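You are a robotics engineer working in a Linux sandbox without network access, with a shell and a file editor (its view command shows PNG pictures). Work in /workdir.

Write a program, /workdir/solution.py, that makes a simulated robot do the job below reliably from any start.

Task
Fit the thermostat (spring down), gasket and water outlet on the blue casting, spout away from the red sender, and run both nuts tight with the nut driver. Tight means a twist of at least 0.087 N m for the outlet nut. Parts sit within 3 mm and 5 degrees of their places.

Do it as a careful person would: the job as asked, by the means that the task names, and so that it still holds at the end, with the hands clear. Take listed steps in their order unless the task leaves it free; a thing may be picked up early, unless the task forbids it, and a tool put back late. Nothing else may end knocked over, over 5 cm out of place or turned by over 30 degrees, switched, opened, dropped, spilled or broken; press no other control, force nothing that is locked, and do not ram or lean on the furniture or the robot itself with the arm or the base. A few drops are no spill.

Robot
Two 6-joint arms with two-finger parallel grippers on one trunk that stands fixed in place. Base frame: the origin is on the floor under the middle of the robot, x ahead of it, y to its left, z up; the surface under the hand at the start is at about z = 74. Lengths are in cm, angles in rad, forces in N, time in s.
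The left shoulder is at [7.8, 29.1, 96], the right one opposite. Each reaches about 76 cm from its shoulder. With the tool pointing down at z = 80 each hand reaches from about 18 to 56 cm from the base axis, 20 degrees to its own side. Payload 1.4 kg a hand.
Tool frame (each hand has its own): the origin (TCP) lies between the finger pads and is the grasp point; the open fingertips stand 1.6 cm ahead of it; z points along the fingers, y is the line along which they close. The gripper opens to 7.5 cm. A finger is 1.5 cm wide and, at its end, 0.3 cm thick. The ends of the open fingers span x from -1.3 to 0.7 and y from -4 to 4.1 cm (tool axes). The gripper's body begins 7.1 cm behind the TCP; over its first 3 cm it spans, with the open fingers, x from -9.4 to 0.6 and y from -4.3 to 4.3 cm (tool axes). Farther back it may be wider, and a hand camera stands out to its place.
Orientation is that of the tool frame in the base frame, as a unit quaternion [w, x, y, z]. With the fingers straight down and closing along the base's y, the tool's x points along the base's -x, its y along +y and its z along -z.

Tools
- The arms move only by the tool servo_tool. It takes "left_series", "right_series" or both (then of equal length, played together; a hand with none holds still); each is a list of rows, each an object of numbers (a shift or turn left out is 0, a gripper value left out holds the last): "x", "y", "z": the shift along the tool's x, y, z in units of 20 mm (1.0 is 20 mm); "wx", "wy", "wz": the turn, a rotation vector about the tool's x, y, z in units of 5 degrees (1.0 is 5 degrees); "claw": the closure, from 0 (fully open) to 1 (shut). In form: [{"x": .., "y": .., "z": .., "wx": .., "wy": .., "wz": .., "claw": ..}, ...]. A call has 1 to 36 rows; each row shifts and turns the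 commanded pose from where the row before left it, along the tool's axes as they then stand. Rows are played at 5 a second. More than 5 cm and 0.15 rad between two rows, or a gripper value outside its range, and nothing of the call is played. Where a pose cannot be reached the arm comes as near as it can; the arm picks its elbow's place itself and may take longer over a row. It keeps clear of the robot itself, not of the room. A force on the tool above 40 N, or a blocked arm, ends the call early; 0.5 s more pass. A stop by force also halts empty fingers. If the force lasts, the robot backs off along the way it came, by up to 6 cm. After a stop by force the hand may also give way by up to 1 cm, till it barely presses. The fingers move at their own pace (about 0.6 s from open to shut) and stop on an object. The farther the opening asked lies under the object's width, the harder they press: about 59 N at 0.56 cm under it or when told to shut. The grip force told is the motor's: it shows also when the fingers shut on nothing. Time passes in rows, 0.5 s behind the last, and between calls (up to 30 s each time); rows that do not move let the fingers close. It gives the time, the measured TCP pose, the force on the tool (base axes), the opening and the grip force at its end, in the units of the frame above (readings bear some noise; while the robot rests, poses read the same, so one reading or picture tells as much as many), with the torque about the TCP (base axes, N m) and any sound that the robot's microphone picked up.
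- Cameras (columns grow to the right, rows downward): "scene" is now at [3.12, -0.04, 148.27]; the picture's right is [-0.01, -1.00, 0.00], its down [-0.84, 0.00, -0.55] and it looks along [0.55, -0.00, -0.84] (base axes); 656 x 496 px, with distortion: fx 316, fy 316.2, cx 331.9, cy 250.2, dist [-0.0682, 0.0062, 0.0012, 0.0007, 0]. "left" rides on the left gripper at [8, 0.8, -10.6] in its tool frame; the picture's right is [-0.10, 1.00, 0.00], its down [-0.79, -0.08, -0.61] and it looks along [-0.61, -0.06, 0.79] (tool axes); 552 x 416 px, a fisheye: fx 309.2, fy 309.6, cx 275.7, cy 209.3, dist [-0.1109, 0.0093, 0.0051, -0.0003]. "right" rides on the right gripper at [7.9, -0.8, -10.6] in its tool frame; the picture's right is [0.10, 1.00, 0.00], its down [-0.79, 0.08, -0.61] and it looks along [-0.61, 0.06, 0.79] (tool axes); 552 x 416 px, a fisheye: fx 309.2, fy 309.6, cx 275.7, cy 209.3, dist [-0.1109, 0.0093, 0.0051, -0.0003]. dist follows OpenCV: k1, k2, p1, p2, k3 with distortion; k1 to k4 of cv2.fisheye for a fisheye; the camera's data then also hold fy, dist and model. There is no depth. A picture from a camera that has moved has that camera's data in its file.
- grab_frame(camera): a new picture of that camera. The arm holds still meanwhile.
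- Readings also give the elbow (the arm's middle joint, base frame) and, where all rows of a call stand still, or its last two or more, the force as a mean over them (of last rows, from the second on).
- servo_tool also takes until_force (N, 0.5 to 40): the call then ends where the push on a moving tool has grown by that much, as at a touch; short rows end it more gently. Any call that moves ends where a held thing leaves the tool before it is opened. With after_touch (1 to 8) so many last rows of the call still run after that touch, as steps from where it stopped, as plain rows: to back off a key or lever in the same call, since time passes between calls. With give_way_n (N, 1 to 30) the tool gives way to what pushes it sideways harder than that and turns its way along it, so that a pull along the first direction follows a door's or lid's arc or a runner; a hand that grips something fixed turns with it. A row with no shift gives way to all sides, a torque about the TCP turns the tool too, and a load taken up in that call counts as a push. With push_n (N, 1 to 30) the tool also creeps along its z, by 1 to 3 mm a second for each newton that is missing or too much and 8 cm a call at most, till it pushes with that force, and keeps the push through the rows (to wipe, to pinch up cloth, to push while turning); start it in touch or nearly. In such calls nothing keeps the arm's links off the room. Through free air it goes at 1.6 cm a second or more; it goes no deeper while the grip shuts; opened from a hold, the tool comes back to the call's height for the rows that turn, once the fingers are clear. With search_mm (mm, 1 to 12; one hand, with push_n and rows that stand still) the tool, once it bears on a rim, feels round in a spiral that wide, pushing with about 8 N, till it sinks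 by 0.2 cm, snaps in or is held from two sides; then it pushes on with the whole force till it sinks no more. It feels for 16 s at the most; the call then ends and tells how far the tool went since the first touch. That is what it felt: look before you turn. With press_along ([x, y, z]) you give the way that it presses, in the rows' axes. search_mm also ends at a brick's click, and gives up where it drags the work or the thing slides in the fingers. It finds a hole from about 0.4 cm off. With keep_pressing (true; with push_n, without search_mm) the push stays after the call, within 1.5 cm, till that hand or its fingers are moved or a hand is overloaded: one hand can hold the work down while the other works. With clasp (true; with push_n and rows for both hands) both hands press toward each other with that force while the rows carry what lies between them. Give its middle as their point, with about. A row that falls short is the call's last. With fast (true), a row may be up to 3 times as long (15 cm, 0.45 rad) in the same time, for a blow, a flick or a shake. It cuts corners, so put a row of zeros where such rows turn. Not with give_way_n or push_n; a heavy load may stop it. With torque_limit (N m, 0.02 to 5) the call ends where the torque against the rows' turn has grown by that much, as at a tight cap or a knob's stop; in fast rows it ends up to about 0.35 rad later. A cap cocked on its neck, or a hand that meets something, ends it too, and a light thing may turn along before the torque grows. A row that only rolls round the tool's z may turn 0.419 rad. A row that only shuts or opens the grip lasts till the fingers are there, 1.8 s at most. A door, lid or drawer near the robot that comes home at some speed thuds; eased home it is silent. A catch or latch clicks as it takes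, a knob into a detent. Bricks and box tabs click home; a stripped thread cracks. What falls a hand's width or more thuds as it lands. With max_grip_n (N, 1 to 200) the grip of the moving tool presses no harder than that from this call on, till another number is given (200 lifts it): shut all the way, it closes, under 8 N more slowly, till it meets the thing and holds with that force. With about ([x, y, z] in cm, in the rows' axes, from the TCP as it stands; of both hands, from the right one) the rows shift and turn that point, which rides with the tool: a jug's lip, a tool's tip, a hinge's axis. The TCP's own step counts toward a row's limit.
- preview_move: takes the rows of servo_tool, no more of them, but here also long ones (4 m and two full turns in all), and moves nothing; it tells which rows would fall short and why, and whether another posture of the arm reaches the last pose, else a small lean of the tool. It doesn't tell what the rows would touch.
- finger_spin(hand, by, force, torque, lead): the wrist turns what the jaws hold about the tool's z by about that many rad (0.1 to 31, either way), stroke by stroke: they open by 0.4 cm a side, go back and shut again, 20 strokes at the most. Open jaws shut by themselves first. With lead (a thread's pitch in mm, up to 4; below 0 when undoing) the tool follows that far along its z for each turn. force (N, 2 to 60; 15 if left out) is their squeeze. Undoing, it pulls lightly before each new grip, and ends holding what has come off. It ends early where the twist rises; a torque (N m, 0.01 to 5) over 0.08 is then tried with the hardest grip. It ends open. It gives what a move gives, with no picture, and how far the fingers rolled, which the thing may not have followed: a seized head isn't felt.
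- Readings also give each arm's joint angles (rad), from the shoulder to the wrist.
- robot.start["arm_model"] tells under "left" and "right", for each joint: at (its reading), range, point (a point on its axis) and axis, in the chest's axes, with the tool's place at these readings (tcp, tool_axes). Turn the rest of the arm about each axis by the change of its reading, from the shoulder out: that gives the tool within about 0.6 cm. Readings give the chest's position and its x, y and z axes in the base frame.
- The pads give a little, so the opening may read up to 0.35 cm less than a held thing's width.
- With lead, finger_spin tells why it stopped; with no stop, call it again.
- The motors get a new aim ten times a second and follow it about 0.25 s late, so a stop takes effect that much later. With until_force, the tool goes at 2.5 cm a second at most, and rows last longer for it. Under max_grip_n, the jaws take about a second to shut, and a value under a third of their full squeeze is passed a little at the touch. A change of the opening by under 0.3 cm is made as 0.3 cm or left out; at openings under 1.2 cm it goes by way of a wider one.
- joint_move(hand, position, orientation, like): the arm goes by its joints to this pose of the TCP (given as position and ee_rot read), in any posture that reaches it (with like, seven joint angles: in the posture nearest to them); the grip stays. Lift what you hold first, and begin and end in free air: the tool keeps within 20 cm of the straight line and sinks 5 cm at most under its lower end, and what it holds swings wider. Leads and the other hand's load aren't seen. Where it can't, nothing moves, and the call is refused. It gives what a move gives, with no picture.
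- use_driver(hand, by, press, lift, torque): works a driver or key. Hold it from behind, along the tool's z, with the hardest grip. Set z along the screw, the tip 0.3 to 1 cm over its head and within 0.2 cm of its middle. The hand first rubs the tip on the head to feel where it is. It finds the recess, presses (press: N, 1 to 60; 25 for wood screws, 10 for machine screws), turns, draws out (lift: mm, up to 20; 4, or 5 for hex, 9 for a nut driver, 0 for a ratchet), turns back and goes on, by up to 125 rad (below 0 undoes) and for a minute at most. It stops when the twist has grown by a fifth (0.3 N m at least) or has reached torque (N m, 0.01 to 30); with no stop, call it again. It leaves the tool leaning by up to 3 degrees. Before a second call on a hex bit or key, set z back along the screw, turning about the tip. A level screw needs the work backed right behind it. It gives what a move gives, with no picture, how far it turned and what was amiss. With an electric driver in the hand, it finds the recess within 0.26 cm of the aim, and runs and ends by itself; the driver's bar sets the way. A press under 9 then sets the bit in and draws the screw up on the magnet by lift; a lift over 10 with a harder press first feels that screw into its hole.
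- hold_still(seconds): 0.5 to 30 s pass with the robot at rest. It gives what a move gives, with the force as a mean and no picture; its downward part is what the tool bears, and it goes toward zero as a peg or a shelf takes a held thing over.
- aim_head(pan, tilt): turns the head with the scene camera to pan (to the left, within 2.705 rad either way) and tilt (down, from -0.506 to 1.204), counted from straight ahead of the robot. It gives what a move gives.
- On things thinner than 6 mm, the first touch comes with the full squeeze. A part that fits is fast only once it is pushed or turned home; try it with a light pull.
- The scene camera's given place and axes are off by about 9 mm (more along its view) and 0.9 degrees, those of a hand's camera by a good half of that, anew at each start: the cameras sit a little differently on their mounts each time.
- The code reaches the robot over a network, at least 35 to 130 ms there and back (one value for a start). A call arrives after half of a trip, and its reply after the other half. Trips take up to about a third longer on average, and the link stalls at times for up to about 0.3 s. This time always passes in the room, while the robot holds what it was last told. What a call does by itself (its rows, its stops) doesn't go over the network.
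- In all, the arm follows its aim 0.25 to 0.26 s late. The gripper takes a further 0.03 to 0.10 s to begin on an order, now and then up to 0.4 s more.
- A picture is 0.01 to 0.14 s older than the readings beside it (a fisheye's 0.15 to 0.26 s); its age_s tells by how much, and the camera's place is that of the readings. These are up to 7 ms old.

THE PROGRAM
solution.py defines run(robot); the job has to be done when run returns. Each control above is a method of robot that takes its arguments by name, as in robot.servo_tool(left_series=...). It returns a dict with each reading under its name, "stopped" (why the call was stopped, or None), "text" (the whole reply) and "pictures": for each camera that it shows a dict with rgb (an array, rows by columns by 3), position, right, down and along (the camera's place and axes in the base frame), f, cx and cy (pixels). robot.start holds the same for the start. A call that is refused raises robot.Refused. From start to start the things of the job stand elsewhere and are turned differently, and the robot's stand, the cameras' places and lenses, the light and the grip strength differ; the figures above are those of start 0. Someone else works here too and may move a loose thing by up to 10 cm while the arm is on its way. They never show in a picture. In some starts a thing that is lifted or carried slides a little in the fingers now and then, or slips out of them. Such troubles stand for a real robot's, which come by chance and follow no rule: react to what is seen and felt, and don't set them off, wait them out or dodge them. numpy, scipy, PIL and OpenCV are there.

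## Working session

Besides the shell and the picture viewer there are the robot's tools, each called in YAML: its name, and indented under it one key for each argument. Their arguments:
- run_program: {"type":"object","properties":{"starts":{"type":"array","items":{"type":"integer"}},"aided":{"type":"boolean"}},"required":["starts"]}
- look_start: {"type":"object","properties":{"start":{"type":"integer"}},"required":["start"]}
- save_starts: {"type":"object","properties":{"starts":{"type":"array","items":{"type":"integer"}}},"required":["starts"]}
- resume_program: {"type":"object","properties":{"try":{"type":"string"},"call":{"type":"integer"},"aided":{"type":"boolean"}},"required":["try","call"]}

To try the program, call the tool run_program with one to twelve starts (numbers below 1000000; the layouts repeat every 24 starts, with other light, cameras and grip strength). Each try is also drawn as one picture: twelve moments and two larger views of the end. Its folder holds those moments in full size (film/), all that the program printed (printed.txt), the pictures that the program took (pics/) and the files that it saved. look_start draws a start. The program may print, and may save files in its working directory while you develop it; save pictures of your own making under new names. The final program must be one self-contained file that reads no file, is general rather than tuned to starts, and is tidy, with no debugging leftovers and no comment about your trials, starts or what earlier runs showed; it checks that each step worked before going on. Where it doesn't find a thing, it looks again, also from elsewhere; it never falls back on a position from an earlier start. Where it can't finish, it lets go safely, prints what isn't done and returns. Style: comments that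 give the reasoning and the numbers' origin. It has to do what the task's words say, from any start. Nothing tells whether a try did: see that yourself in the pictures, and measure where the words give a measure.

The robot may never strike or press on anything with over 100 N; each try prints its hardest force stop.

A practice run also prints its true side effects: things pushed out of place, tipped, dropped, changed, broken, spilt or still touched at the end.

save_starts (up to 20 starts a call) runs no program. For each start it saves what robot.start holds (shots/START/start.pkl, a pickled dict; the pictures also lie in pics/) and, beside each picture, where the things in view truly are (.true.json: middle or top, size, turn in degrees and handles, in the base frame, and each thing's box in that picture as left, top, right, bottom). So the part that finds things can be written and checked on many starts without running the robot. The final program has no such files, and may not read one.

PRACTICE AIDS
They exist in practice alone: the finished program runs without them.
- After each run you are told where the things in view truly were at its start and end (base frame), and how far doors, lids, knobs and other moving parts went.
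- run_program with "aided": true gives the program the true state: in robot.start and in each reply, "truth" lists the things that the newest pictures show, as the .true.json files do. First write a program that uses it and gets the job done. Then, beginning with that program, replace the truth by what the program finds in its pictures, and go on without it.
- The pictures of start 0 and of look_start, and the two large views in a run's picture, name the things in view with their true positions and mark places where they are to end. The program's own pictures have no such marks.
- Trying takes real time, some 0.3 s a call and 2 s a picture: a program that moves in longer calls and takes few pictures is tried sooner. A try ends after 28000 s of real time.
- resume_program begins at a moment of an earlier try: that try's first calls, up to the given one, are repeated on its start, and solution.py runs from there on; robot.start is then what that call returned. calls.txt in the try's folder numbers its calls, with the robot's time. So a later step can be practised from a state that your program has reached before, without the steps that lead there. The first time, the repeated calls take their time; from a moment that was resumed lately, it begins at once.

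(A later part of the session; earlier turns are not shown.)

```bash
cd /workdir; cat src/10_geometry.py src/20_vision.py
```

```text
import copy

import cv2
import numpy as np
from scipy.spatial import ConvexHull
from scipy.spatial.transform import Rotation

DEG = np.pi / 180
X, Y, Z = np.eye(3)


class Failed(Exception):
    """A step could not be done."""


# ---------------------------------------------------------------- poses (4 x 4 matrices, cm)

def unit(v):
    v = np.asarray(v, float)
    return v / (np.linalg.norm(v, axis=-1, keepdims=True) + 1e-12)


def frame(p=(0, 0, 0), rot=None):
    t = np.eye(4)
    t[:3, 3] = p
    if rot is not None:
        t[:3, :3] = rot
    return t


def shift(x, y, z):
    return frame((x, y, z))


def turn(axis, angle=1.0):
    return frame(rot=cv2.Rodrigues(np.asarray(axis, float) * angle)[0])


def rotvec(t):
    return Rotation.from_matrix(t[:3, :3]).as_rotvec()


def inv(t):
    return frame(-t[:3, :3].T @ t[:3, 3], t[:3, :3].T)


def apply(t, points):
    return np.asarray(points, float) @ t[:3, :3].T + t[:3, 3]


def screw(v):
    """The pose that shifts by v[:3] and turns by the rotation vector v[3:]."""
    return frame(v[:3], cv2.Rodrigues(np.asarray(v[3:], float))[0])


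def unscrew(t):
    return np.r_[t[:3, 3], rotvec(t)]


def about(point, t):
    """The motion t, taken about a point instead of the origin."""
    return frame(point) @ t @ frame(-np.asarray(point, float))


def blend(a, b, s):
    return frame(a[:3, 3] + s * (b[:3, 3] - a[:3, 3]), (a @ turn(rotvec(inv(a) @ b), s))[:3, :3])


def gap(a, b):
    """Distance and angle between two poses."""
    return np.linalg.norm(a[:3, 3] - b[:3, 3]), np.linalg.norm(rotvec(inv(a) @ b))


def wrap(angle, period=2 * np.pi):
    return (angle + period / 2) % period - period / 2


def yaw_of(t):
    return np.arctan2(t[1, 0] - t[0, 1], t[0, 0] + t[1, 1])


def tilt_of(t):
    return np.arccos(np.clip(t[2, 2], -1, 1))


DOWN = np.diag([-1.0, 1.0, -1.0, 1.0])


def tool_pose(point, heading, lean):
    """Fingers down at a point, then leaning so that they point along the heading; the jaws stay level."""
    return frame(point) @ turn(Z, heading) @ turn(Y, -lean) @ DOWN


class Linkage:
    """Closed-form kinematics of one arm. Its angles are: base yaw, shoulder, elbow, wrist pitch, wrist swing, roll."""

    def __init__(self, model, chest):
        used = [0, 1, 3, 4, 5, 6]
        at, limits = np.array(model['at'])[used], np.array(model['range'])[used]
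        points, axes = np.array(model['point'])[used], unit(np.array(model['axis'])[used])
        # Turn the model into the posture with the upper arm upright and the tool down; read the links off there.
        home = np.array([0, 0, 1, 1, 1, 0]) * np.pi / 2
        t = frame(chest)
        for i in range(6):
            step = about(points[i], turn(axes[i], home[i] - at[i]))
            points[i], axes[i] = apply(t, points[i]), t[:3, :3] @ axes[i]
            t = t @ step
        tcp = apply(t, model['tcp'])
        wrist = np.r_[points[5, :2], points[4, 2]]
        self.root = np.r_[points[0, :2], points[1, 2]]
        self.offset = points[1, 0] - points[0, 0]
        self.upper = points[2, 2] - points[1, 2]
        fore = points[3] - points[2]
        self.fore, self.bend = np.hypot(fore[0], fore[2]), np.arctan2(fore[0], fore[2])
        self.drop = points[3, 2] - wrist[2]
        self.wrist = (wrist - tcp) * [-1, 0, -1]
        signs = np.sign((axes * [Z, Y, Y, Y, X, Z]).sum(1))
        self.limits = np.sort((limits - home[:, None]) * signs[:, None], axis=1)
        self.limits[2, 0] = max(self.limits[2, 0], 0.3 - self.bend)      # never a straight elbow

    def joints(self, q):
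        """Shoulder, elbow, forearm's end and wrist."""
        pitch = np.array([q[1], q[1] + q[2] + self.bend, q[1] + q[2] + q[3] + np.pi])
        links = np.array([self.upper, self.fore, self.drop])
        r = self.offset + np.r_[0, np.cumsum(links * np.sin(pitch))]
        return self.root + np.c_[r * np.cos(q[0]), r * np.sin(q[0]), np.r_[0, np.cumsum(links * np.cos(pitch))]]

    def forward(self, q):
        rot = (turn(Z, q[0]) @ turn(Y, q[1] + q[2] + q[3]) @ turn(X, q[4]) @ turn(Z, q[5]) @ DOWN)[:3, :3]
        return frame(self.joints(q)[3] - rot @ self.wrist, rot)

    def inverse(self, t):
        """Angles for one pose or a stack of them; nan where the arm is too short."""
        t = np.asarray(t)
        w = t[..., :3, :3] @ self.wrist + t[..., :3, 3] - self.root
        yaw = np.arctan2(w[..., 1], w[..., 0])
        c, s = np.cos(yaw)[..., None], np.sin(yaw)[..., None]
        m = t[..., :3, :3] * [-1, 1, -1]
        ahead, side, up = c * m[..., 0, :] + s * m[..., 1, :], c * m[..., 1, :] - s * m[..., 0, :], m[..., 2, :]
        pitch = np.arctan2(ahead[..., 2], up[..., 2])
        swing = -np.arcsin(np.clip(side[..., 2], -1, 1))
        roll = np.arctan2(side[..., 0], side[..., 1])
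        r = np.hypot(w[..., 0], w[..., 1]) - self.offset + self.drop * np.sin(pitch)
        h = w[..., 2] + self.drop * np.cos(pitch)
        with np.errstate(invalid='ignore'):
            knee = np.arccos((r * r + h * h - self.upper ** 2 - self.fore ** 2) / (2 * self.upper * self.fore))
        shoulder = np.arctan2(r, h) - np.arctan2(self.fore * np.sin(knee), self.upper + self.fore * np.cos(knee))
        elbow = knee - self.bend
        return np.stack([yaw, shoulder, elbow, pitch - shoulder - elbow, swing, roll], -1)

    def room(self, q):
        """How far (rad) the nearest joint is from its end; negative out of reach."""
        return np.nan_to_num(np.minimum(q - self.limits[:, 0], self.limits[:, 1] - q).min(-1), nan=-1.0)


# ---------------------------------------------------------------- shapes

def ring(radius, z=0.0, n=24, start=0.0):
    a = start + np.arange(n) * 2 * np.pi / n
    return np.c_[radius * np.cos(a), radius * np.sin(a), np.full(n, float(z))]


def lathe(profile, n=24, start=0.0):
    """Corner points of a body of revolution; the profile lists (radius, z)."""
    return np.vstack([ring(r, z, n, start) for r, z in profile])


def box(xs, ys, zs):
    return np.array([[x, y, z] for x in xs for y in ys for z in zs], float)


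def spaced(line, step):
    """Evenly spaced points along a polyline, with their directions."""
    legs = np.diff(line, axis=0)
    ends = np.r_[0, np.cumsum(np.linalg.norm(legs, axis=1))]
    n = max(1, round(ends[-1] / step))
    s = (np.arange(n) + 0.5) * ends[-1] / n
    i = np.searchsorted(ends, s) - 1
    return line[i] + unit(legs[i]) * (s - ends[i])[:, None], unit(legs[i])


class Shape:
    """Convex solids, which hide things and are in the way, and the edges by which a camera knows them."""

    def __init__(self, step=0.15):
        self.step = step
        self.solids = []                  # (planes, middle, radius, corners)
        self.edges = np.zeros((0, 18))    # point, direction, two face normals, outward, sharp, paint, solid

    def _note(self, points, along, a, b, out, sharp, paint, solid):
        n = len(points)
        columns = [np.broadcast_to(c, (n, 3)) for c in (points, along, a, b, out)]
        self.edges = np.vstack([self.edges, np.column_stack(columns + [np.broadcast_to(c, n) for c in (sharp, paint, solid)])])

    def solid(self, corners, paint=None, creases=False, step=None):
        """Add a convex solid. With a paint its outline is looked for, with creases its sharp edges too."""
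        hull = ConvexHull(corners)
        corners = hull.points
        middle = (corners.min(0) + corners.max(0)) / 2
        planes = hull.equations[np.unique(hull.equations.round(4), axis=0, return_index=True)[1]]
        self.solids.append((planes, middle, np.linalg.norm(corners - middle, axis=1).max(), corners[hull.vertices]))
        if paint is not None:
            face, side = np.nonzero(hull.neighbors > np.arange(len(hull.simplices))[:, None])
            a, b = hull.equations[face, :3], hull.equations[hull.neighbors[face, side], :3]
            start, end = corners[hull.simplices[face, (side + 1) % 3]], corners[hull.simplices[face, (side + 2) % 3]]
            cos = (a * b).sum(1)
            count = np.where(cos < 0.99999, np.maximum(1, np.linalg.norm(end - start, axis=1) // (step or self.step)), 0).astype(int)
            i = np.repeat(np.arange(len(count)), count)
            s = (np.arange(len(i)) - np.repeat(np.cumsum(count) - count, count) + 0.5) / count[i]
            self._note(start[i] + (end - start)[i] * s[:, None], unit(end - start)[i], a[i], b[i], unit(a + b)[i],
                       creases & (cos[i] < 0.7), paint, len(self.solids) - 1)
        return self

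    def line(self, points, normal, paint=0, closed=True, flip=False):
        """Add an edge drawn on the last solid's face; the paint lies to its left, or with flip to its right."""
        points = np.asarray(points, float)
        p, along = spaced(np.vstack([points, points[:1]]) if closed else points, self.step)
        self._note(p, along, normal, normal, np.cross(along, normal) * (-1 if flip else 1), True, paint, len(self.solids) - 1)
        return self

    def placed(self, t):
        moved = Shape(self.step)
        rot, p = t[:3, :3], t[:3, 3]
        for planes, middle, radius, corners in self.solids:
            normals = planes[:, :3] @ rot.T
            moved.solids.append((np.c_[normals, planes[:, 3] - normals @ p], apply(t, middle), radius, apply(t, corners)))
        moved.edges = self.edges.copy()
        moved.edges[:, :15] = (self.edges[:, :15].reshape(-1, 3) @ rot.T).reshape(-1, 15)
        moved.edges[:, :3] += p
        return moved

    def __add__(self, other):
        both = Shape(self.step)
        both.solids = self.solids + other.solids
        both.edges = np.vstack([self.edges, other.edges])
        both.edges[len(self.edges):, 17] += len(self.solids)
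        return both

    def outline(self, eye):
        """The edges that face an eye: outlines, and sharp edges seen from both sides."""
        e = self.edges
        look = unit(eye - e[:, :3])
        a, b = (e[:, 6:9] * look).sum(1), (e[:, 9:12] * look).sum(1)
        rim = (a > 0) != (b > 0)
        keep = rim | ((e[:, 15] > 0) & (np.minimum(a, b) > 0.12))
        e = e[keep]
        e[~rim[keep] & (a != b)[keep], 16] = ANY         # a crease has the same paint on both sides
        return e

    def hides(self, points, eye, owner=None, margin=-0.03):
        """Which points have a solid (grown by the margin) between them and the eye."""
        hidden = np.zeros(len(points), bool)
        rays = points - eye
        length = np.linalg.norm(rays, axis=1) + 1e-9
        for k, (planes, middle, radius, _) in enumerate(self.solids):
            nearest = np.clip(rays @ (middle - eye) / length ** 2, 0, 1)
            near = ~hidden & (np.linalg.norm(eye + rays * nearest[:, None] - middle, axis=1) < radius + margin)
            if owner is not None:
                near &= owner != k
            if near.any():
                outside, rate = planes[:, :3] @ eye + planes[:, 3] - margin, rays[near] @ planes[:, :3].T
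                s = -outside / np.where(rate == 0, 1e-12, rate)
                hidden[near] = np.where(rate < 0, s, 0).max(1).clip(0) < np.where(rate >= 0, s, 1).min(1).clip(None, 1)
        return hidden

    def clearance(self, points, limit=7.0):
        """For each point, about how far it is outside all solids (negative inside), up to a limit."""
        flat = np.reshape(points, (-1, 3))
        least = np.full(len(flat), limit)
        low, high = flat.min(0) - limit, flat.max(0) + limit
        for planes, _, _, corners in self.solids:
            a, b = corners.min(0), corners.max(0)
            if (a < high).all() and (b > low).all():
                off = np.linalg.norm(np.maximum(0, np.maximum(a - flat, flat - b)), axis=1)
                near = np.flatnonzero(off < least.clip(1e-9))
                depth = (flat[near] @ planes[:, :3].T + planes[:, 3]).max(1)
                least[near] = np.minimum(least[near], np.where(off[near] > 0, np.maximum(depth, off[near]), depth))
        return least.reshape(np.shape(points)[:-1])


# ---------------------------------------------------------------- pictures

def sample(image, uv):
    """Bilinear look-up at any array of pixel places."""
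    flat = np.nan_to_num(uv).reshape(-1, 2).astype(np.float32)
    grid = np.vstack([flat, np.zeros((-len(flat) % 1024, 2), np.float32)]).reshape(-1, 1024, 2)
    values = cv2.remap(image, grid, None, cv2.INTER_LINEAR, borderMode=cv2.BORDER_REPLICATE)
    return values.reshape((-1,) + image.shape[2:])[:len(flat)].reshape(uv.shape[:-1] + image.shape[2:])


def ramp(x, low, high):
    return np.clip((x - low) / (high - low), 0, 1)


def unbleached(rgb):
    """The cameras wash out bright colours; with this curve the wood has one hue from shade to full light."""
    return rgb / (1 - rgb / 400)


ANY, WOOD, BLUE, GREEN, BRASS, GREY, BROWN, RED, DARK = range(9)


class View:
    """A picture with its lens, the camera's pose and whatever stands in front of it."""

    def __init__(self, picture):
        self.rgb = picture['rgb'].astype(np.float32)
        axes = np.c_[picture['right'], picture['down'], picture['along']]
        self.told = frame(picture['position'], Rotation.from_matrix(axes).as_matrix())
        self.pose = self.told
        self.focal = np.array([picture['f'], picture.get('fy', picture['f'])])
        self.middle = np.array([picture['cx'], picture['cy']])
        self.dist = np.array(picture.get('dist', np.zeros(5)), float)
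        self.fisheye = picture.get('model') == 'fisheye'
        self.screen = Shape()             # the own hand, in the camera's frame
        self.balance = np.ones(3, np.float32)
        self.maps = {}

    @property
    def eye(self):
        return self.pose[:3, 3]

    def paint(self, paint, blur=0.0):
        """How much each pixel looks like a paint (0 to 1). Colours are told by hue alone, so shade doesn't matter."""
        if not self.maps:
            r, g, b = cv2.split(unbleached(cv2.GaussianBlur(self.rgb, (0, 0), 0.6)) * self.balance)
            total = r + g + b + 8
            warm, yellow = (r - g) / total, (g - b) / total
            # The limits lie midway between the things' (warm, yellow): wood (0.09, 0.14), mat (-0.08, 0.11),
            # outlet (0.01, 0.05), brass (0.2, 0.27), gasket (-0.23, 0.25), casting (-0.11, -0.2), blocks (0.16, 0.11).
            self.maps = {(p, 0.0): m.astype(np.float32) for p, m in {
                WOOD: ramp(warm, -0.04, 0.01) * ramp(warm, 0.19, 0.15) * ramp(yellow, 0.05, 0.09) * ramp(yellow, 0.25, 0.2),
                BLUE: ramp(yellow, -0.02, -0.08),
                GREEN: ramp(warm, -0.11, -0.17) * ramp(yellow, 0.14, 0.2),
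                BRASS: ramp(yellow, 0.175, 0.23) * ramp(warm, 0.02, 0.09),
                GREY: ramp(yellow, 0.11, 0.075) * ramp(yellow, -0.05, 0.0) * ramp(abs(warm - 0.03), 0.085, 0.05),
                BROWN: ramp(warm, 0.11, 0.14) * ramp(warm, 0.35, 0.28) * ramp(yellow, 0.18, 0.14),
                RED: ramp(warm, 0.25, 0.35),
                DARK: ramp(total / cv2.dilate(total, np.ones((15, 15))), 0.7, 0.4)}.items()}
        if (paint, blur) not in self.maps:
            self.maps[paint, blur] = cv2.GaussianBlur(self.maps[paint, 0.0], (0, 0), blur)
        return self.maps[paint, blur]

    def whiten(self, wood):
        """Take out the camera's colour cast, given points that show bare wood."""
        colours = sample(self.rgb, self.pixels(wood[self.shows(wood)]))
        # Near white the colours are clipped and tell nothing.
        colours = unbleached(colours[(colours[:, 0] > 1.12 * colours[:, 2]) & (colours[:, 0] < 210)]) + 1
        if len(colours) > 40:
            self.balance = np.float32([0.44, 0.35, 0.21] / np.median(colours / colours.sum(1, keepdims=True), axis=0))
            self.maps = {}

    def lens(self, p):
        k = self.dist
        if self.fisheye:
            r = np.hypot(p[..., 0], p[..., 1]) + 1e-12
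            t = np.arctan2(r, p[..., 2])
            bent = t * np.polyval([k[3], k[2], k[1], k[0], 1], t * t)
            return p[..., :2] * (bent / r)[..., None] * self.focal + self.middle
        x, y = (np.clip(p[..., i] / np.maximum(p[..., 2], 1e-3), -1.6, 1.6) for i in (0, 1))
        r2 = x * x + y * y
        g = 1 + r2 * (k[0] + r2 * (k[1] + r2 * k[4]))
        return np.stack([x * g + 2 * k[2] * x * y + k[3] * (r2 + 2 * x * x),
                         y * g + k[2] * (r2 + 2 * y * y) + 2 * k[3] * x * y], -1) * self.focal + self.middle

    def pixels(self, points):
        return self.lens((np.asarray(points, float) - self.eye) @ self.pose[:3, :3])

    def rays(self, uv):
        """Unit rays through pixels, by iterating the lens."""
        want = (np.reshape(uv, (-1, 2)) - self.middle) / self.focal
        guess = want.copy()
        for _ in range(20):
            r = np.linalg.norm(guess, axis=1, keepdims=True) + 1e-12
            ray = np.c_[guess * np.sin(r) / r, np.cos(r)] if self.fisheye else unit(np.c_[guess, np.ones(len(guess))])
            guess += want - (self.lens(ray) - self.middle) / self.focal
        return ray @ self.pose[:3, :3].T

    def on_level(self, uv, z):
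        rays = self.rays(uv)
        return self.eye + rays * ((z - self.eye[2]) / np.minimum(rays[:, 2], -1e-3))[:, None]

    def inside(self, uv, border=4):
        # A fisheye's picture is a disc of 0.93 focal lengths in radius.
        within = (uv > border).all(-1) & (uv < np.array(self.rgb.shape[1::-1]) - 1 - border).all(-1)
        return within & (np.linalg.norm((uv - self.middle) / self.focal, axis=-1) < (0.9 if self.fisheye else 1.3))

    def shows(self, points, others=None):
        """Which points are in the picture and not behind the own hand or the other things."""
        points = np.reshape(points, (-1, 3))
        seen = self.inside(self.pixels(points)) & ~self.screen.hides(apply(inv(self.pose), points), np.zeros(3), margin=0.08)
        return seen if others is None else seen & ~others.hides(points, self.eye)

    def patches(self, paint, size, others):
        """The middles (px) of the patches of a paint that are about `size` cm wide or more, but for known things."""
        cell = 0.15 if size < 1 else 0.3
        grid = np.stack(np.meshgrid(np.arange(-28, 21, cell), np.arange(-46, 46, cell), [-5.0]), -1)[:, :, 0]
        uv = self.pixels(grid)
        mask = (sample(self.paint(paint), uv) > 0.5) & self.inside(uv)
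        mask[mask] = ~(others.hides(grid[mask], self.eye, margin=0.35)
                       | self.screen.hides(apply(inv(self.pose), grid[mask]), np.zeros(3), margin=0.3))

        def disc(width):
            return cv2.getStructuringElement(cv2.MORPH_ELLIPSE, (int(width / cell) | 1,) * 2)

        # Rings are closed up, except by the grey of the outlet, which has none and whose hue also shows in specks.
        mask = cv2.morphologyEx(mask.astype(np.uint8), cv2.MORPH_CLOSE, disc(0.3 if paint == GREY else 1.8 * size))
        count, labels, stats, _ = cv2.connectedComponentsWithStats(cv2.morphologyEx(mask, cv2.MORPH_OPEN, disc(0.7 * size)))
        return [uv[labels == i].mean(0) for i in range(1, count) if stats[i, 4] * cell ** 2 < 25 * size ** 2]

    def edges_of(self, shape, t, others=None, cell=3.0):
        """The edges of a shape at pose t that this picture should show, about one per cell of pixels."""
        eye = apply(inv(t), self.eye)
        e = shape.outline(eye)
        uv = self.pixels(apply(t, e[:, :3]))
        keep = np.flatnonzero(self.inside(uv))
        e = e[keep[np.unique((uv[keep] // cell) @ [1, 1000], return_index=True)[1]]]
        e = e[~shape.hides(e[:, :3], eye, e[:, 17])]
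        return e[self.shows(apply(t, e[:, :3]), others)]

    def normals(self, edges, t):
        """Where edges fall in the picture, and their outward normals there."""
        p = apply(t, edges[:, :3])
        uv = self.pixels(p)
        along = unit(self.pixels(p + 0.01 * edges[:, 3:6] @ t[:3, :3].T) - uv)
        normal = np.c_[along[:, 1], -along[:, 0]]
        out = self.pixels(p + 0.01 * edges[:, 12:15] @ t[:3, :3].T) - uv
        return uv, normal * np.where((normal * out).sum(1) < 0, -1, 1)[:, None]

    def steps(self, uv, normal, paints, reach):
        """The strongest steps in colour along each normal: their offsets (px) and strengths."""
        s = np.arange(-np.ceil(reach) - 1, np.ceil(reach) + 1.1, 0.5)
        along = np.c_[-normal[:, 1], normal[:, 0]][:, None]
        places = uv[:, None] + s[:, None] * normal[:, None]
        profile = sum(sample(self.rgb, places + k * along) for k in (-0.8, 0, 0.8)) / 3
        slope = np.linalg.norm(profile[:, 2:] - profile[:, :-2], axis=2)
        a, b, c = slope[:, :-2], slope[:, 1:-1], slope[:, 2:]
        offset = s[2:-2] + 0.25 * (a - c) / np.minimum(a - 2 * b + c, -1e-6)
        # Below 3 grey levels a pixel a step is grain; beyond some 20 it is no surer for being stronger.
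        strength = np.where((b >= a) & (b > c), ramp(b, 2.5, 6) * (0.4 + 0.6 * b / (b + 12)), 0)
        for paint in np.unique(paints[paints != ANY]):
            like = sample(self.paint(int(paint)), places[paints == paint])
            like = np.pad(like, ((0, 0), (2, 2)), 'edge')
            strength[paints == paint] *= 0.3 + 0.7 * ramp(like[:, :-8] - like[:, 8:], 0, 0.4)
        best = np.argsort(-strength, axis=1)[:, :3 if reach < 5 else 5]
        return np.take_along_axis(offset, best, 1), np.take_along_axis(strength, best, 1)


class Fit:
    """A pose found by edges: its change x from the guess, the covariance of x, and the share of edges met."""

    def __init__(self, pose, x, cov, share, count, painted):
        self.pose, self.x, self.cov, self.share, self.count = pose, x, cov, share, count
        # Right fits meet 0.7 to 0.95 of their edges and have the paint inside; grain alone meets up to 0.45.
        self.merit = share * ramp(painted, 0.1, 0.4) * ramp(count, 8, 25)


def covariance(spread):
    return (np.diag(np.square(spread)) if np.ndim(spread) == 1 else spread) + 1e-10 * np.eye(6)


def fit_edges(shape, guess, views, prior, others=None, start=None, widest=6.0, weigh=None):
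    """Slide a shape's edges onto the pictures' edges. The pose is guess @ screw(x), with x ~ N(0, prior)."""
    prior = covariance(prior)
    stiff = np.linalg.inv(prior)
    x = np.zeros(6) if start is None else np.array(start, float)
    cov, share, count, painted = prior, 0.0, 0, []
    reaches = [r for r in (14, 9, 6, 4, 3, 2) if r <= widest] + [2, 1.5]
    for k, reach in enumerate(reaches):
        t = guess @ screw(x)
        if k in (0, len(reaches) - 3):
            edges = [v.edges_of(shape, t, others) for v in views]
        nudged = [guess @ screw(x + 1e-4 * d) for d in np.eye(6)]
        jac, offsets, strengths, weights, painted = [], [], [], [], []
        for v, e in zip(views, edges):
            if len(e):
                uv, normal = v.normals(e, t)
                jac.append(np.stack([((v.pixels(apply(n, e[:, :3])) - uv) * normal).sum(1) * 1e4 for n in nudged], 1))
                offset, strength = v.steps(uv, normal, e[:, 16], reach)
                offsets.append(offset)
                strengths.append(strength)
                weights.append(np.ones(len(e)) if weigh is None else weigh(e))
                if k == len(reaches) - 1:
                    for paint in set(e[:, 16]) - {ANY}:
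                        inside = np.array([uv - 1.5 * normal, uv - 3 * normal])[:, e[:, 16] == paint]
                        painted += list(sample(v.paint(int(paint)), inside).max(0))
        if not jac:
            break
        jac, offsets, strengths, weights = (np.concatenate(a) for a in (jac, offsets, strengths, weights))
        dx = np.zeros(6)
        for width in np.geomspace(0.6 * reach, max(0.3 * reach, 0.55), 4):
            # Each edge point is shared among its candidate steps and the chance that none is right.
            match = strengths * np.exp(-0.5 * ((offsets - (jac @ dx)[:, None]) / width) ** 2)
            total = match.sum(1)
            aim = (match * offsets).sum(1) / (total + 1e-9)
            # Neighbouring points err alike, so each counts as a reading with an error of 1.2 px.
            w = weights * total / (total + 0.15) / max(1.2, width) ** 2
            info = jac.T @ (jac * w[:, None])
            cov = np.linalg.inv(info + stiff)
            dx = cov @ (jac.T @ (w * aim) - stiff @ x)
        x = x + dx
        met = (strengths * np.exp(-0.5 * ((offsets - (jac @ dx)[:, None]) / 0.7) ** 2)).max(1)
        share, count = np.average(ramp(met, 0.05, 0.45), weights=weights + 1e-9), len(met)
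    return Fit(guess @ screw(x), x, cov, share, count, np.mean(painted) if painted else 1.0)


def search_paint(shape, guess, views, prior, others=None):
    """Draw many poses from the prior and close in on those whose outline has the right colours on its inside.

    Returns the best change x from the guess (see fit_edges) and its score, from 0 to 1."""
    root = np.linalg.cholesky(covariance(prior))
    parts = []
    for v in views:
        e = v.edges_of(shape, guess, others)
        e = e[e[:, 16] != ANY]
        e = e[::len(e) // 400 + 1]
        if len(e):
            uv, normal = v.normals(e, guess)
            rate = np.stack([(v.pixels(apply(guess @ screw(1e-3 * d), e[:, :3])) - uv) * 1e3 for d in root.T])
            parts += [(v, int(p), uv[i], normal[i], rate[:, i]) for p in np.unique(e[:, 16]) for i in [e[:, 16] == p]]
    if not parts:
        return np.zeros(6), 0.0
    reach = np.sqrt(np.median(np.concatenate([(rate ** 2).sum((0, 2)) for *_, rate in parts])))
    size = np.sqrt(np.concatenate([uv for _, _, uv, *_ in parts]).var(0).sum())
    dice = np.random.default_rng(0)
    z, spread = np.zeros((1, 6)), 1.3
    while True:
        z = np.vstack([z, z[dice.integers(len(z), size=1500)] + spread * dice.normal(size=(1500, 6))])
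        blur = float(np.clip(round(min(0.3 * reach * spread, 0.3 * size)), 1, 10))
        score = 0
        for v, paint, uv, normal, rate in parts:
            places = uv + np.tensordot(z, rate, 1)
            colour = v.paint(paint, blur)
            score += (sample(colour, places - 1.5 * blur * normal) - sample(colour, places + 1.5 * blur * normal)).sum(1)
        score = score / sum(len(uv) for _, _, uv, *_ in parts)
        best = np.argsort(-score + 0.003 * (z * z).sum(1))[:20]
        z, spread = z[best], 0.6 * spread
        if reach * spread < 1.0:
            return root @ z[0], score[best[0]]


def locate(shape, guess, views, prior, others=None, weigh=None, draws=6):
    """Fit edges from several beginnings, since parallel edges a few pixels apart can trap a single fit."""
    prior = covariance(prior)
    starts = [None, search_paint(shape, guess, views, prior, others)[0]]
    starts += list(np.random.default_rng(1).multivariate_normal(np.zeros(6), prior, draws))
    fits = [fit_edges(shape, guess, views, prior, others, x, 4, weigh) for x in starts]
    most = max(f.count for f in fits)
    return max(fits, key=lambda f: f.share * min(f.count, 0.8 * most) - 0.3 * f.x @ np.linalg.solve(prior, f.x))


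def sweep(shape, guess, view, paint, reach):
    """Slide a guess over the table to where its outline best encloses the paint; returns a score and the pose."""
    e = shape.outline(apply(inv(guess), view.eye))
    e = e[e[:, 16] == paint]
    e = e[::len(e) // 120 + 1]
    e = e[~shape.hides(e[:, :3], apply(inv(guess), view.eye), e[:, 17])]
    if not len(e):
        return 0.0, guess
    uv, normal = view.normals(e, guess)
    rate = np.stack([view.pixels(apply(guess, e[:, :3]) + 0.1 * d) - uv for d in (X, Y)]) * 10
    steps = np.linspace(-reach, reach, 15)
    shifts = np.stack(np.meshgrid(steps, steps), -1).reshape(-1, 2)
    blur = float(np.clip(round(abs(rate).mean() * reach / 5), 1, 6))
    places, colour = uv + np.tensordot(shifts, rate, 1), view.paint(paint, blur)
    score = (sample(colour, places - 1.5 * blur * normal) - sample(colour, places + 1.5 * blur * normal)).mean(1)
    return score.max(), shift(*shifts[score.argmax()], 0) @ guess
```

```bash
cd /workdir; cat src/30_models.py src/40_estimate.py src/50_hand.py
```

```text
# ---------------------------------------------------------------- the things of the job
# All sizes are in cm and were measured by fitting these outlines to close pictures. The board's frame has
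# its origin in the middle of the casting's face, x away from the red sender and y along the two studs.

TABLE, BOARD_TOP = -7.0, -5.5
FACE = 74 - TABLE          # the face's height in the base frame: the table is at about 74
STUD_Y, STUD_TOP = 4.6, 1.55
GASKET_THICK, FLANGE_THICK, NUT_HIGH = 0.15, 0.7, 0.88
HOLDER = np.array([-3.5, -29.0, -2.5])
SEAT = -0.2


def lozenge(z):
    return np.vstack([ring(3.7, z, 48), ring(1.2, z) + STUD_Y * Y, ring(1.2, z) - STUD_Y * Y])


def lozenge_line(z):
    points = lozenge(z)
    return points[ConvexHull(points[:, :2]).vertices]


def pillow(x, y, low, high, r):
    """A box with rounded edges."""
    ball = lathe([(r * np.cos(a), r * np.sin(a)) for a in np.radians([-90, -50, -15, 15, 50, 90])], 8, np.pi / 8)
    return (box((r - x, x - r), (r - y, y - r), (low + r, high - r))[:, None] + ball).reshape(-1, 3)


def make_board():
    s = Shape(0.3).solid(box((-10, 20), (-34, 34), (TABLE, BOARD_TOP)), WOOD, True, 0.8)
    s.line(box((-9.55, -7.9), (-8.5, 8.5), [BOARD_TOP])[[0, 2, 3, 1]], Z, DARK)             # the label
    for side in (-1, 1):                                                                  # cleats, rails, pegs
        s.solid(box((side * 4.6, side * 5.75), (-5.6, 5.6), (BOARD_TOP, -4.9)), BROWN, True)
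        s.solid(box((-2.7, 2.7), (side * 8.1, side * 9.27), (BOARD_TOP, -4.9)), BROWN, True)
        s.solid(box((2.5, 10.5), (22 + side * 2.15, 22 + side * 2.65), (BOARD_TOP, -4.7)), BROWN, True)
        s.solid(lathe([(0.3, BOARD_TOP), (0.3, -5.0)], 8) + [-4.7, -17.5 + 2.5 * side, 0])
    for middle, half, hole in ((np.array([-3.5, 19, -2.7]), 2.6, 1.9), (HOLDER, 2.0, 0.86)):  # two blocks with holes
        s.solid(box((-half, half), (-half, half), (BOARD_TOP - middle[2], 0)) + middle, BROWN, True)
        s.line(ring(hole) + middle, Z, ANY)
    return s


def make_casting(bare):
    s = Shape(0.2).solid(pillow(4.5, 8.0, BOARD_TOP, -4.35, 0.3), BLUE, step=0.3)
    s.solid(pillow(3.9, 6.87, BOARD_TOP, -3.0, 0.5), ANY, step=0.3)
    for profile, n, paint in (([(0.95, 3.5), (0.95, 4.6)], 6, BRASS), ([(0.7, 4.6), (0.7, 5.85)], 16, RED)):
        s.solid(apply(turn(Y, -np.pi / 2), lathe(profile, n, np.pi / 6)) - 2.0 * Z, paint)  # the sender
    s.solid(apply(turn(X, -np.pi / 2), lathe([(0.8, 5.6), (0.8, 9.9)], 16)) - 2.05 * Z, BRASS)
    s.solid(np.vstack([lozenge(-3.2), lozenge(0)]), ANY, True)
    if bare:
        s.line(ring(2.8, 0, 48), Z, BLUE).line(ring(1.85, SEAT, 48), Z, ANY)
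    for side in (-1, 1):
        s.solid(lathe([(0.29, 0), (0.28, 1.47), (0.2, STUD_TOP)], 12) + side * STUD_Y * Y, ANY, step=0.1)
    return s


def make_thermostat():
    """The origin is in the underside of the flange; the spring hangs below."""
    s = Shape(0.1).solid(lathe([(1.27, -2.2), (1.27, 0)]), ANY)
    s.solid(lathe([(0.5, -2.5), (1.8, 0)]))
    s.solid(lathe([(2.66, 0), (2.69, 0.14)], 48), BRASS)
    s.solid(lathe([(1.55, 0.14), (1.55, 1.06)], 32), ANY, True)
    return s.solid(lathe([(1.0, 1.06), (0.5, 1.8)], 8))


def make_gasket():
    s = Shape(0.12)
    for part in np.array_split(np.arange(48), 8):
        a = np.r_[part, part[-1] + 1] * np.pi / 24
        rays = np.c_[np.cos(a), np.sin(a), 0 * a]
        planes = ConvexHull(lozenge(0)[:, :2]).equations
        outer = 1 / (rays[:, :2] @ planes[:, :2].T / -planes[:, 2]).max(1)
        flat = np.vstack([rays * 2.55, rays * outer[:, None] * 0.97])
        s.solid(np.vstack([flat + 0.05 * Z, flat + 0.1 * Z]))
    s.line(lozenge_line(GASKET_THICK / 2), Z, GREEN).line(ring(2.36, GASKET_THICK / 2, 48), Z, GREEN, flip=True)
    for side in (-1, 1):
        s.line(ring(0.33, GASKET_THICK / 2, 16) + side * STUD_Y * Y, Z, GREEN, flip=True)
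    return s


def make_outlet():
    """The origin is in the underside of the flange; the spout points along x."""
    s = Shape(0.15).solid(np.vstack([lozenge(0), lozenge(FLANGE_THICK)]), GREY, True)
    for side in (-1, 1):
        s.line(ring(0.35, FLANGE_THICK, 16) + side * STUD_Y * Y, Z, ANY)
    s.solid(lathe([(2.61, FLANGE_THICK), (2.61, 2.45), (2.36, 3.2), (1.9, 3.6), (1.0, 3.95)], 32), ANY)
    spout = shift(0.8, 0, 3.55) @ turn(Y, 1.08)
    s.solid(apply(spout, lathe([(1.47, 0), (1.47, 5.5)])), GREY)
    return s.solid(apply(spout, lathe([(1.47, 4.75), (1.63, 5.08), (1.47, 5.54)])), GREY)


def make_nut():
    """The origin is in its middle; two flats face along y."""
    s = Shape(0.06).solid(lathe([(0.585, -NUT_HIGH / 2), (0.585, NUT_HIGH / 2)], 6), BRASS, True)
    return s.line(ring(0.32, NUT_HIGH / 2, 16), Z, ANY).line(ring(0.32, -NUT_HIGH / 2, 16), -Z, ANY)


def make_driver():
    """The origin is in the mouth of the socket. The socket's flats and the handle's best grip face along y."""
    s = Shape(0.12).solid(lathe([(0.77, 0), (0.77, 1.86), (0.43, 2.25)]), ANY)
    s.solid(lathe([(0.43, 2.0), (0.43, 4.1)], 12), ANY)
    return s.solid(lathe([(0.87, 3.98), (1.64, 4.74), (1.64, 9.23), (1.22, 9.83)], 6, np.pi / 6), BRASS)


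# A finger is a wedge with a flat front at x = 0.72: its thickness and its rear edge along the tool's z.
FINGER_Z = np.array([1.6, 0.6, -0.4, -1.4, -2.4, -3.4, -4.4, -5.4, -6.2])
FINGER_THICK = np.array([0.28, 0.4, 0.56, 0.75, 1.16, 1.57, 1.99, 2.4, 2.49])
FINGER_BACK = np.array([-0.75, -1.43, -2.23, -2.86, -3.5, -4.17, -4.88, -6.1, -8.0])


def make_fingers(opening):
    """Both fingers in the tool's frame. Only the edges that the hand's own camera sees well are noted."""
    s = Shape(0.1)
    for side in (-1, 1):
        outer = np.c_[np.full(9, 0.72), side * (opening / 2 + FINGER_THICK), FINGER_Z]
        inner = np.c_[np.full(9, 0.72), np.full(9, side * (opening / 2 + 0.08)), FINGER_Z]
        rear = np.c_[FINGER_BACK, inner[:, 1], FINGER_Z]
        for part in (slice(0, 4), slice(3, 9)):
            s.solid(np.vstack([outer[part], inner[part], rear[part], rear[part] + side * 0.2 * Y]))
        for line in (outer, rear[:7], np.array([inner[0], rear[0]]), np.array([outer[0], inner[0]])):
            s.line(line, unit([0.6, 0, -0.8]), ANY, closed=False)
    return s


def make_palm():
    return Shape().solid(box((-9.4, 0.9), (-6.5, 6.5), (-10.0, -6.3)))


BOARD, CASTING, BARE_CASTING = make_board(), make_casting(False), make_casting(True)
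THERMOSTAT, GASKET, OUTLET, NUT, DRIVER = make_thermostat(), make_gasket(), make_outlet(), make_nut(), make_driver()
PALM = make_palm()
BARE_WOOD = box(np.arange(-7, 19), np.arange(-32, 33, 2), [BOARD_TOP + 0.05])


# ---------------------------------------------------------------- where a hand truly is

class Estimate:
    """A Kalman filter for the errors of one arm, in the board's frame.

    The motors' readings miss the true hand by degrees. The errors are: a fixed offset in each joint, a slack in each
    joint that changes as it moves, the camera's seat on the hand, and where the arm's foot stands."""

    OFFSET, SLACK, SEAT, FOOT = (slice(6 * i, 6 * i + 6) for i in range(4))
    PLAY = np.array([0.12, 0.15, 0.2, 0.3, 0.3, 0.3]) * DEG

    def __init__(self, arm, mount):
        self.arm, self.nominal_mount = arm, mount
        self.foot, self.x = None, np.zeros(24)
        # The spreads are those that the robot's description gives for its joints and cameras.
        self.cov = np.diag(np.r_[np.array([1, 1.2, 1.5, 2.5, 2.5, 2.5]) * DEG, self.PLAY, [0.45] * 3, [0.5 * DEG] * 3, [0] * 6] ** 2)

    def place(self, board):
        """Begin anew from where the head's camera sees the board."""
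        self.foot = inv(board) @ frame(self.arm.root)
        self.x[self.FOOT] = self.cov[self.FOOT] = self.cov[:, self.FOOT] = 0
        self.cov[self.FOOT, self.FOOT] = covariance([1.5, 1.5, 0.4, 0.15 * DEG, 0.15 * DEG, DEG])

    def base(self, x=None):
        x = self.x if x is None else x
        return self.foot @ screw(x[self.FOOT]) @ frame(-self.arm.root)

    def tool(self, q, x=None):
        x = self.x if x is None else x
        return self.base(x) @ self.arm.forward(q + x[self.OFFSET] + x[self.SLACK])

    def mount(self, x=None):
        return self.nominal_mount @ screw((self.x if x is None else x)[self.SEAT])

    def angles(self, poses):
        """The readings at which the tool truly has these poses."""
        return self.arm.inverse(inv(self.base()) @ poses) - self.x[self.OFFSET] - self.x[self.SLACK]

    def moved(self, change):
        """The slack is forgotten as the joints move."""
        keep = np.ones(24)
        keep[self.SLACK] = np.exp(-(abs(change) + 0.3 * abs(change).max()) / 0.3)
        self.x *= keep
        self.cov *= np.outer(keep, keep)
        self.cov[self.SLACK, self.SLACK] += np.diag(self.PLAY ** 2 * (1 - keep[self.SLACK] ** 2))

    def rates(self, relative):
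        back = inv(relative(self.x))
        return np.stack([unscrew(back @ relative(self.x + 1e-5 * d)) * 1e5 for d in np.eye(24)], 1)

    def learn(self, relative, measure, noise):
        """relative(x) is a shape's pose as the camera would see it; measure(prior) gives a Fit about that, or None."""
        rates, before = self.rates(relative), relative(self.x)
        prior = rates @ self.cov @ rates.T + covariance(noise)
        fit = measure(prior)
        if fit is not None:
            gain = self.cov @ rates.T @ np.linalg.inv(prior)
            found = before @ screw(fit.x)
            # The first corrections are large, so a second step takes up what the linear one leaves.
            self.x += gain @ fit.x
            self.x += gain @ unscrew(inv(relative(self.x)) @ found) * (np.linalg.norm(fit.x[:3]) > 0.5)
            self.cov -= gain @ (prior - fit.cov) @ gain.T
        return fit


# ---------------------------------------------------------------- a hand

WIDEST = 7.5
STIFFNESS = np.array([300, 290, 280, 16, 28, 15])      # N m per rad, from each joint's lag under a known load


def hand_balls(opening):
    """Balls (x, y, z, radius; tool frame) that cover the hand; the radii include a margin, the least at the tips."""
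    zs = np.array([1.6, 1.1, 0.6, 0.1, -0.4, -1.4, -2.4, -3.4, -4.4, -5.4, -6.4])
    thick, back = np.interp(-zs, -FINGER_Z, FINGER_THICK), np.interp(-zs, -FINGER_Z, FINGER_BACK)
    balls = [[0.72 + s * (b - 0.72), side * (opening / 2 + out * t * (1 - 0.6 * s)), z, 0.06 * (1.6 - z)]
             for z, t, b in zip(zs, thick, back) for side in (-1, 1) for s in (0, 0.5, 1) for out in (0, 1)]
    balls += [[x, y, -8.3, 2.2] for x in (-8, -4.4, -0.8) for y in (-3.5, 0, 3.5)]      # palm
    balls += [[-4.4, 0, z, 5.0] for z in (-13, -17, -21)]                               # wrist
    balls += [[x, 0, -12, 1.8] for x in (2, 4, 6)] + [[9, 0, -11.8, 3.3]]               # camera on its stalk
    return np.array(balls)


def pinch(point, heading, lean, depth):
    """The tool's pose with its fingertips `depth` below a point that lies midway across the pads."""
    x, z = np.r_[0.72, 0.72, FINGER_BACK[:6]], np.r_[-6, 1.6, FINGER_Z[:6]]
    ahead, up = z * np.sin(lean) - x * np.cos(lean), -x * np.sin(lean) - z * np.cos(lean)
    low = up.argmin()
    level = up[low] + depth
    middle = (np.interp(level, up[low::-1], ahead[low::-1]) + np.interp(level, up[low:], ahead[low:])) / 2
    return frame(point) @ turn(Z, heading) @ shift(-middle, 0, -level) @ turn(Y, -lean) @ DOWN


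def raised(t, height):
    return shift(0, 0, height) @ t


def eased(n):
    """Shares of a way for n rows that start and stop softly."""
    return (1 - np.cos(np.arange(1, n + 1) * np.pi / n)) / 2


class Hand:
    """One arm. Poses are those of the true tool in the board's frame, unless they are called read or sent."""

    def __init__(self, robot, side):
        self.robot, self.side = robot, side
        self.arm = Linkage(robot.start['arm_model'][side], robot.start['chest position'])
        self.estimate = self.q = self.held = self.grip = None
        self.take(robot.start)
        self.sent = self.read
        self.mount = inv(self.read) @ View(robot.start['pictures'][side]).told
        self.estimate = Estimate(self.arm, self.mount)
        outward = np.sign(self.arm.root[1])
        self.rest = self.arm.inverse(tool_pose([25, 42 * outward, 98], 0.5 * outward, 0))
        self.finger_looks = 0
        self.balance = np.ones(3, np.float32)

    @property
    def pose(self):
        return self.estimate.tool(self.q)

    @property
    def load(self):
        """The pose of the thing held."""
        return self.pose @ self.grip

    def note(self, read):
        q = self.arm.inverse(read)
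        if np.isfinite(q).all():
            if self.estimate:
                self.estimate.moved(q - self.q)
            self.read, self.q = read, q

    def take(self, reply):
        w, x, y, z = reply[self.side + '_ee_rot']
        self.note(frame(reply[self.side + '_position'], Rotation.from_quat([x, y, z, w]).as_matrix()))
        self.opening = reply[self.side + '_opening']
        self.force, self.torque = np.array(reply[self.side + '_ft_force']), np.array(reply[self.side + '_torque'])
        self.reply = reply

    # -- moving

    def play(self, sent, openings=None, **options):
        """Send poses as rows. If the robot stops them early, that is a failure."""
        rows = []
        for pose, opening in zip(sent, np.broadcast_to(np.array(openings), len(sent))):
            start = self.sent
            n = int(max(np.divide(gap(start, pose), [4.5, 0.14]))) + 1       # a row may take 5 cm and 0.15 rad
            for k in range(n):
                step = unscrew(inv(self.sent) @ blend(start, pose, (k + 1) / n))
                rows.append(dict(zip(('x', 'y', 'z', 'wx', 'wy', 'wz'), np.r_[step[:3] / 2, step[3:] / (5 * DEG)].tolist())))
                if opening is not None:
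                    rows[-1]['claw'] = float(np.clip(1 - opening / WIDEST, 0, 1))
                self.sent = self.sent @ screw(step)
        for i in range(0, len(rows), 36):
            self.take(self.robot.servo_tool(**{self.side + '_series': rows[i:i + 36]}, **options))
            stopped = self.reply['stopped']
            if stopped:
                self.anchor()
                raise Failed(f'the {self.side} arm was stopped: {stopped}')

    def anchor(self):
        """Rows count from the robot's own aim. That is unknown after a stop, and creeps by 0.2 mm with each stroke of
        work in contact; a joint move on the spot sets it anew."""
        x, y, z, w = Rotation.from_matrix(self.read[:3, :3]).as_quat().tolist()
        try:
            reply = self.robot.joint_move(hand=self.side, position=self.read[:3, 3].tolist(), orientation=[w, x, y, z],
                                          like=list(self.reply[self.side + '_joint angles']))
        except self.robot.Refused:
            if self.reply['stopped']:
                self.sent = self.read
            return
        self.sent = self.read
        self.take(reply)

    def commands(self, poses, force=0 * Z):
        """What to send for these poses. The thing held is borne, and exerts a force (N) through its origin."""
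        angles = self.estimate.angles(np.array(poses))
        if self.arm.room(angles).min() < 0:
            raise Failed(f'a pose is out of the {self.side} arm\'s reach')
        if self.held:
            force = force + self.held.weight * Z
            # The joints are springs, the wrist's much softer than the others: just aiming below a surface would
            # shove sideways as hard as down. So each joint is led by its own share of the load.
            for q in angles:
                tips = np.array([(self.estimate.tool(q + d) @ self.grip)[:3, 3] for d in np.eye(7, 6) * 1e-5])
                q += (tips[:6] - tips[6]) * 1e3 @ force / STIFFNESS
        return [self.arm.forward(q) for q in angles]

    def swing(self, waypoints, opening=None):
        """Go through joint angles at up to 20 cm and 0.7 rad a second."""
        sent, here = [], self.arm.inverse(self.sent)
        for there in waypoints:
            for n in range(2, 200):
                leg = [self.arm.forward(here + s * (there - here)) for s in np.r_[0, eased(n)]]
                if (np.array([gap(a, b) for a, b in zip(leg, leg[1:])]) < [4.0, 0.14]).all():
                    break
            sent, here = sent + leg[1:], there
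        self.play(sent + sent[-1:], opening)

    def line(self, target, speed=6.0, opening=None):
        """Go straight to a pose at up to `speed` cm a second."""
        start, end = self.sent, self.commands([target])[0]
        distance, angle = gap(start, end)
        n = int(np.ceil(max(1, 8 * distance / speed, 12 * angle)))
        self.play([blend(start, end, s) for s in eased(n)] + [end], opening)

    def guide(self, *legs):
        """Lead the thing held through legs of (its pose, the force it is to exert there, rows to get there)."""
        sent = [self.sent]
        for pose, force, rows in legs:
            start, end = sent[-1], self.commands([pose @ inv(self.grip)], force)[0]
            sent += [blend(start, end, (k + 1) / rows) for k in range(rows)]
        self.play(sent[1:] + sent[-1:])

    def settle(self, target, within=0.04, tries=4):
        """Friction leaves the arm 1 to 2 mm short of its aim: aim beyond by what is missing."""
        want = self.arm.forward(self.estimate.angles(target))
        for _ in range(tries):
            distance, angle = gap(self.read, want)
            if distance < within and angle < 10 * within * DEG + DEG or distance > 1.0:
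                break
            self.play([self.sent @ screw(0.8 * unscrew(inv(self.read) @ want))] * 2)

    def jaws(self, opening, squeeze=200):
        self.play([self.sent] * 5, opening, max_grip_n=squeeze)

    # -- seeing

    def camera(self, x=None):
        return self.estimate.tool(self.q, x) @ self.estimate.mount(x)

    def see_fingers(self, view):
        """The fingers' outline tells how the camera sits on the hand, which is off by up to a centimetre."""
        fingers = make_fingers(self.opening)
        view.pose = self.estimate.mount()

        def measure(prior):
            start = None
            if not self.finger_looks:
                light = cv2.GaussianBlur(np.log(view.rgb.mean(2) + 10), (0, 0), 1)
                slope = np.hypot(cv2.Sobel(light, -1, 1, 0), cv2.Sobel(light, -1, 0, 1)).clip(0, 0.8)
                shifts = np.stack(np.meshgrid(*[np.arange(-1.44, 1.45, 0.08)] * 3), -1).reshape(-1, 1, 3)
                score = sample(cv2.GaussianBlur(slope, (0, 0), 1), view.pixels(fingers.edges[::5, :3] + shifts)).mean(1)
                start = np.r_[shifts[score.argmax(), 0], 0, 0, 0]
            fit = fit_edges(fingers, np.eye(4), [view], prior, start=start, widest=2 if self.finger_looks else 4)
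            return fit if fit.share > 0.6 else None

        if self.estimate.learn(lambda x: inv(self.estimate.mount(x)), measure, [0.03] * 3 + [0.003] * 3):
            self.finger_looks += 1

    def look(self, scenery, others):
        """Take a picture and correct the estimate by where the scenery shows in it."""
        view = View(self.robot.grab_frame(camera=self.side)['pictures'][self.side])
        self.note(view.told @ inv(self.mount))
        if not self.held and self.opening > 4 and self.finger_looks < 8:
            self.see_fingers(view)
        view.screen = (make_fingers(self.opening) + PALM).placed(inv(self.estimate.mount()))
        view.pose = self.camera()
        view.balance = self.balance
        view.whiten(BARE_WOOD[~(CASTING + others).hides(BARE_WOOD, view.eye)])
        self.balance = view.balance

        def measure(prior):
            # What is near the fingers counts most: errors of the lens then shift both alike.
            tip = self.pose[:3, 3]
            fit = locate(scenery, np.eye(4), [view], prior, others,
                         lambda e: 1 / (0.6 + (np.linalg.norm(e[:, :3] - tip, axis=1) / 20) ** 2))
            return fit if fit.share > 0.5 and fit.count > 80 else None

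        view.fit = self.estimate.learn(lambda x: inv(self.camera(x)), measure, [0.01] * 3 + [0.0005] * 3)
        view.pose = self.camera()
        return view
```

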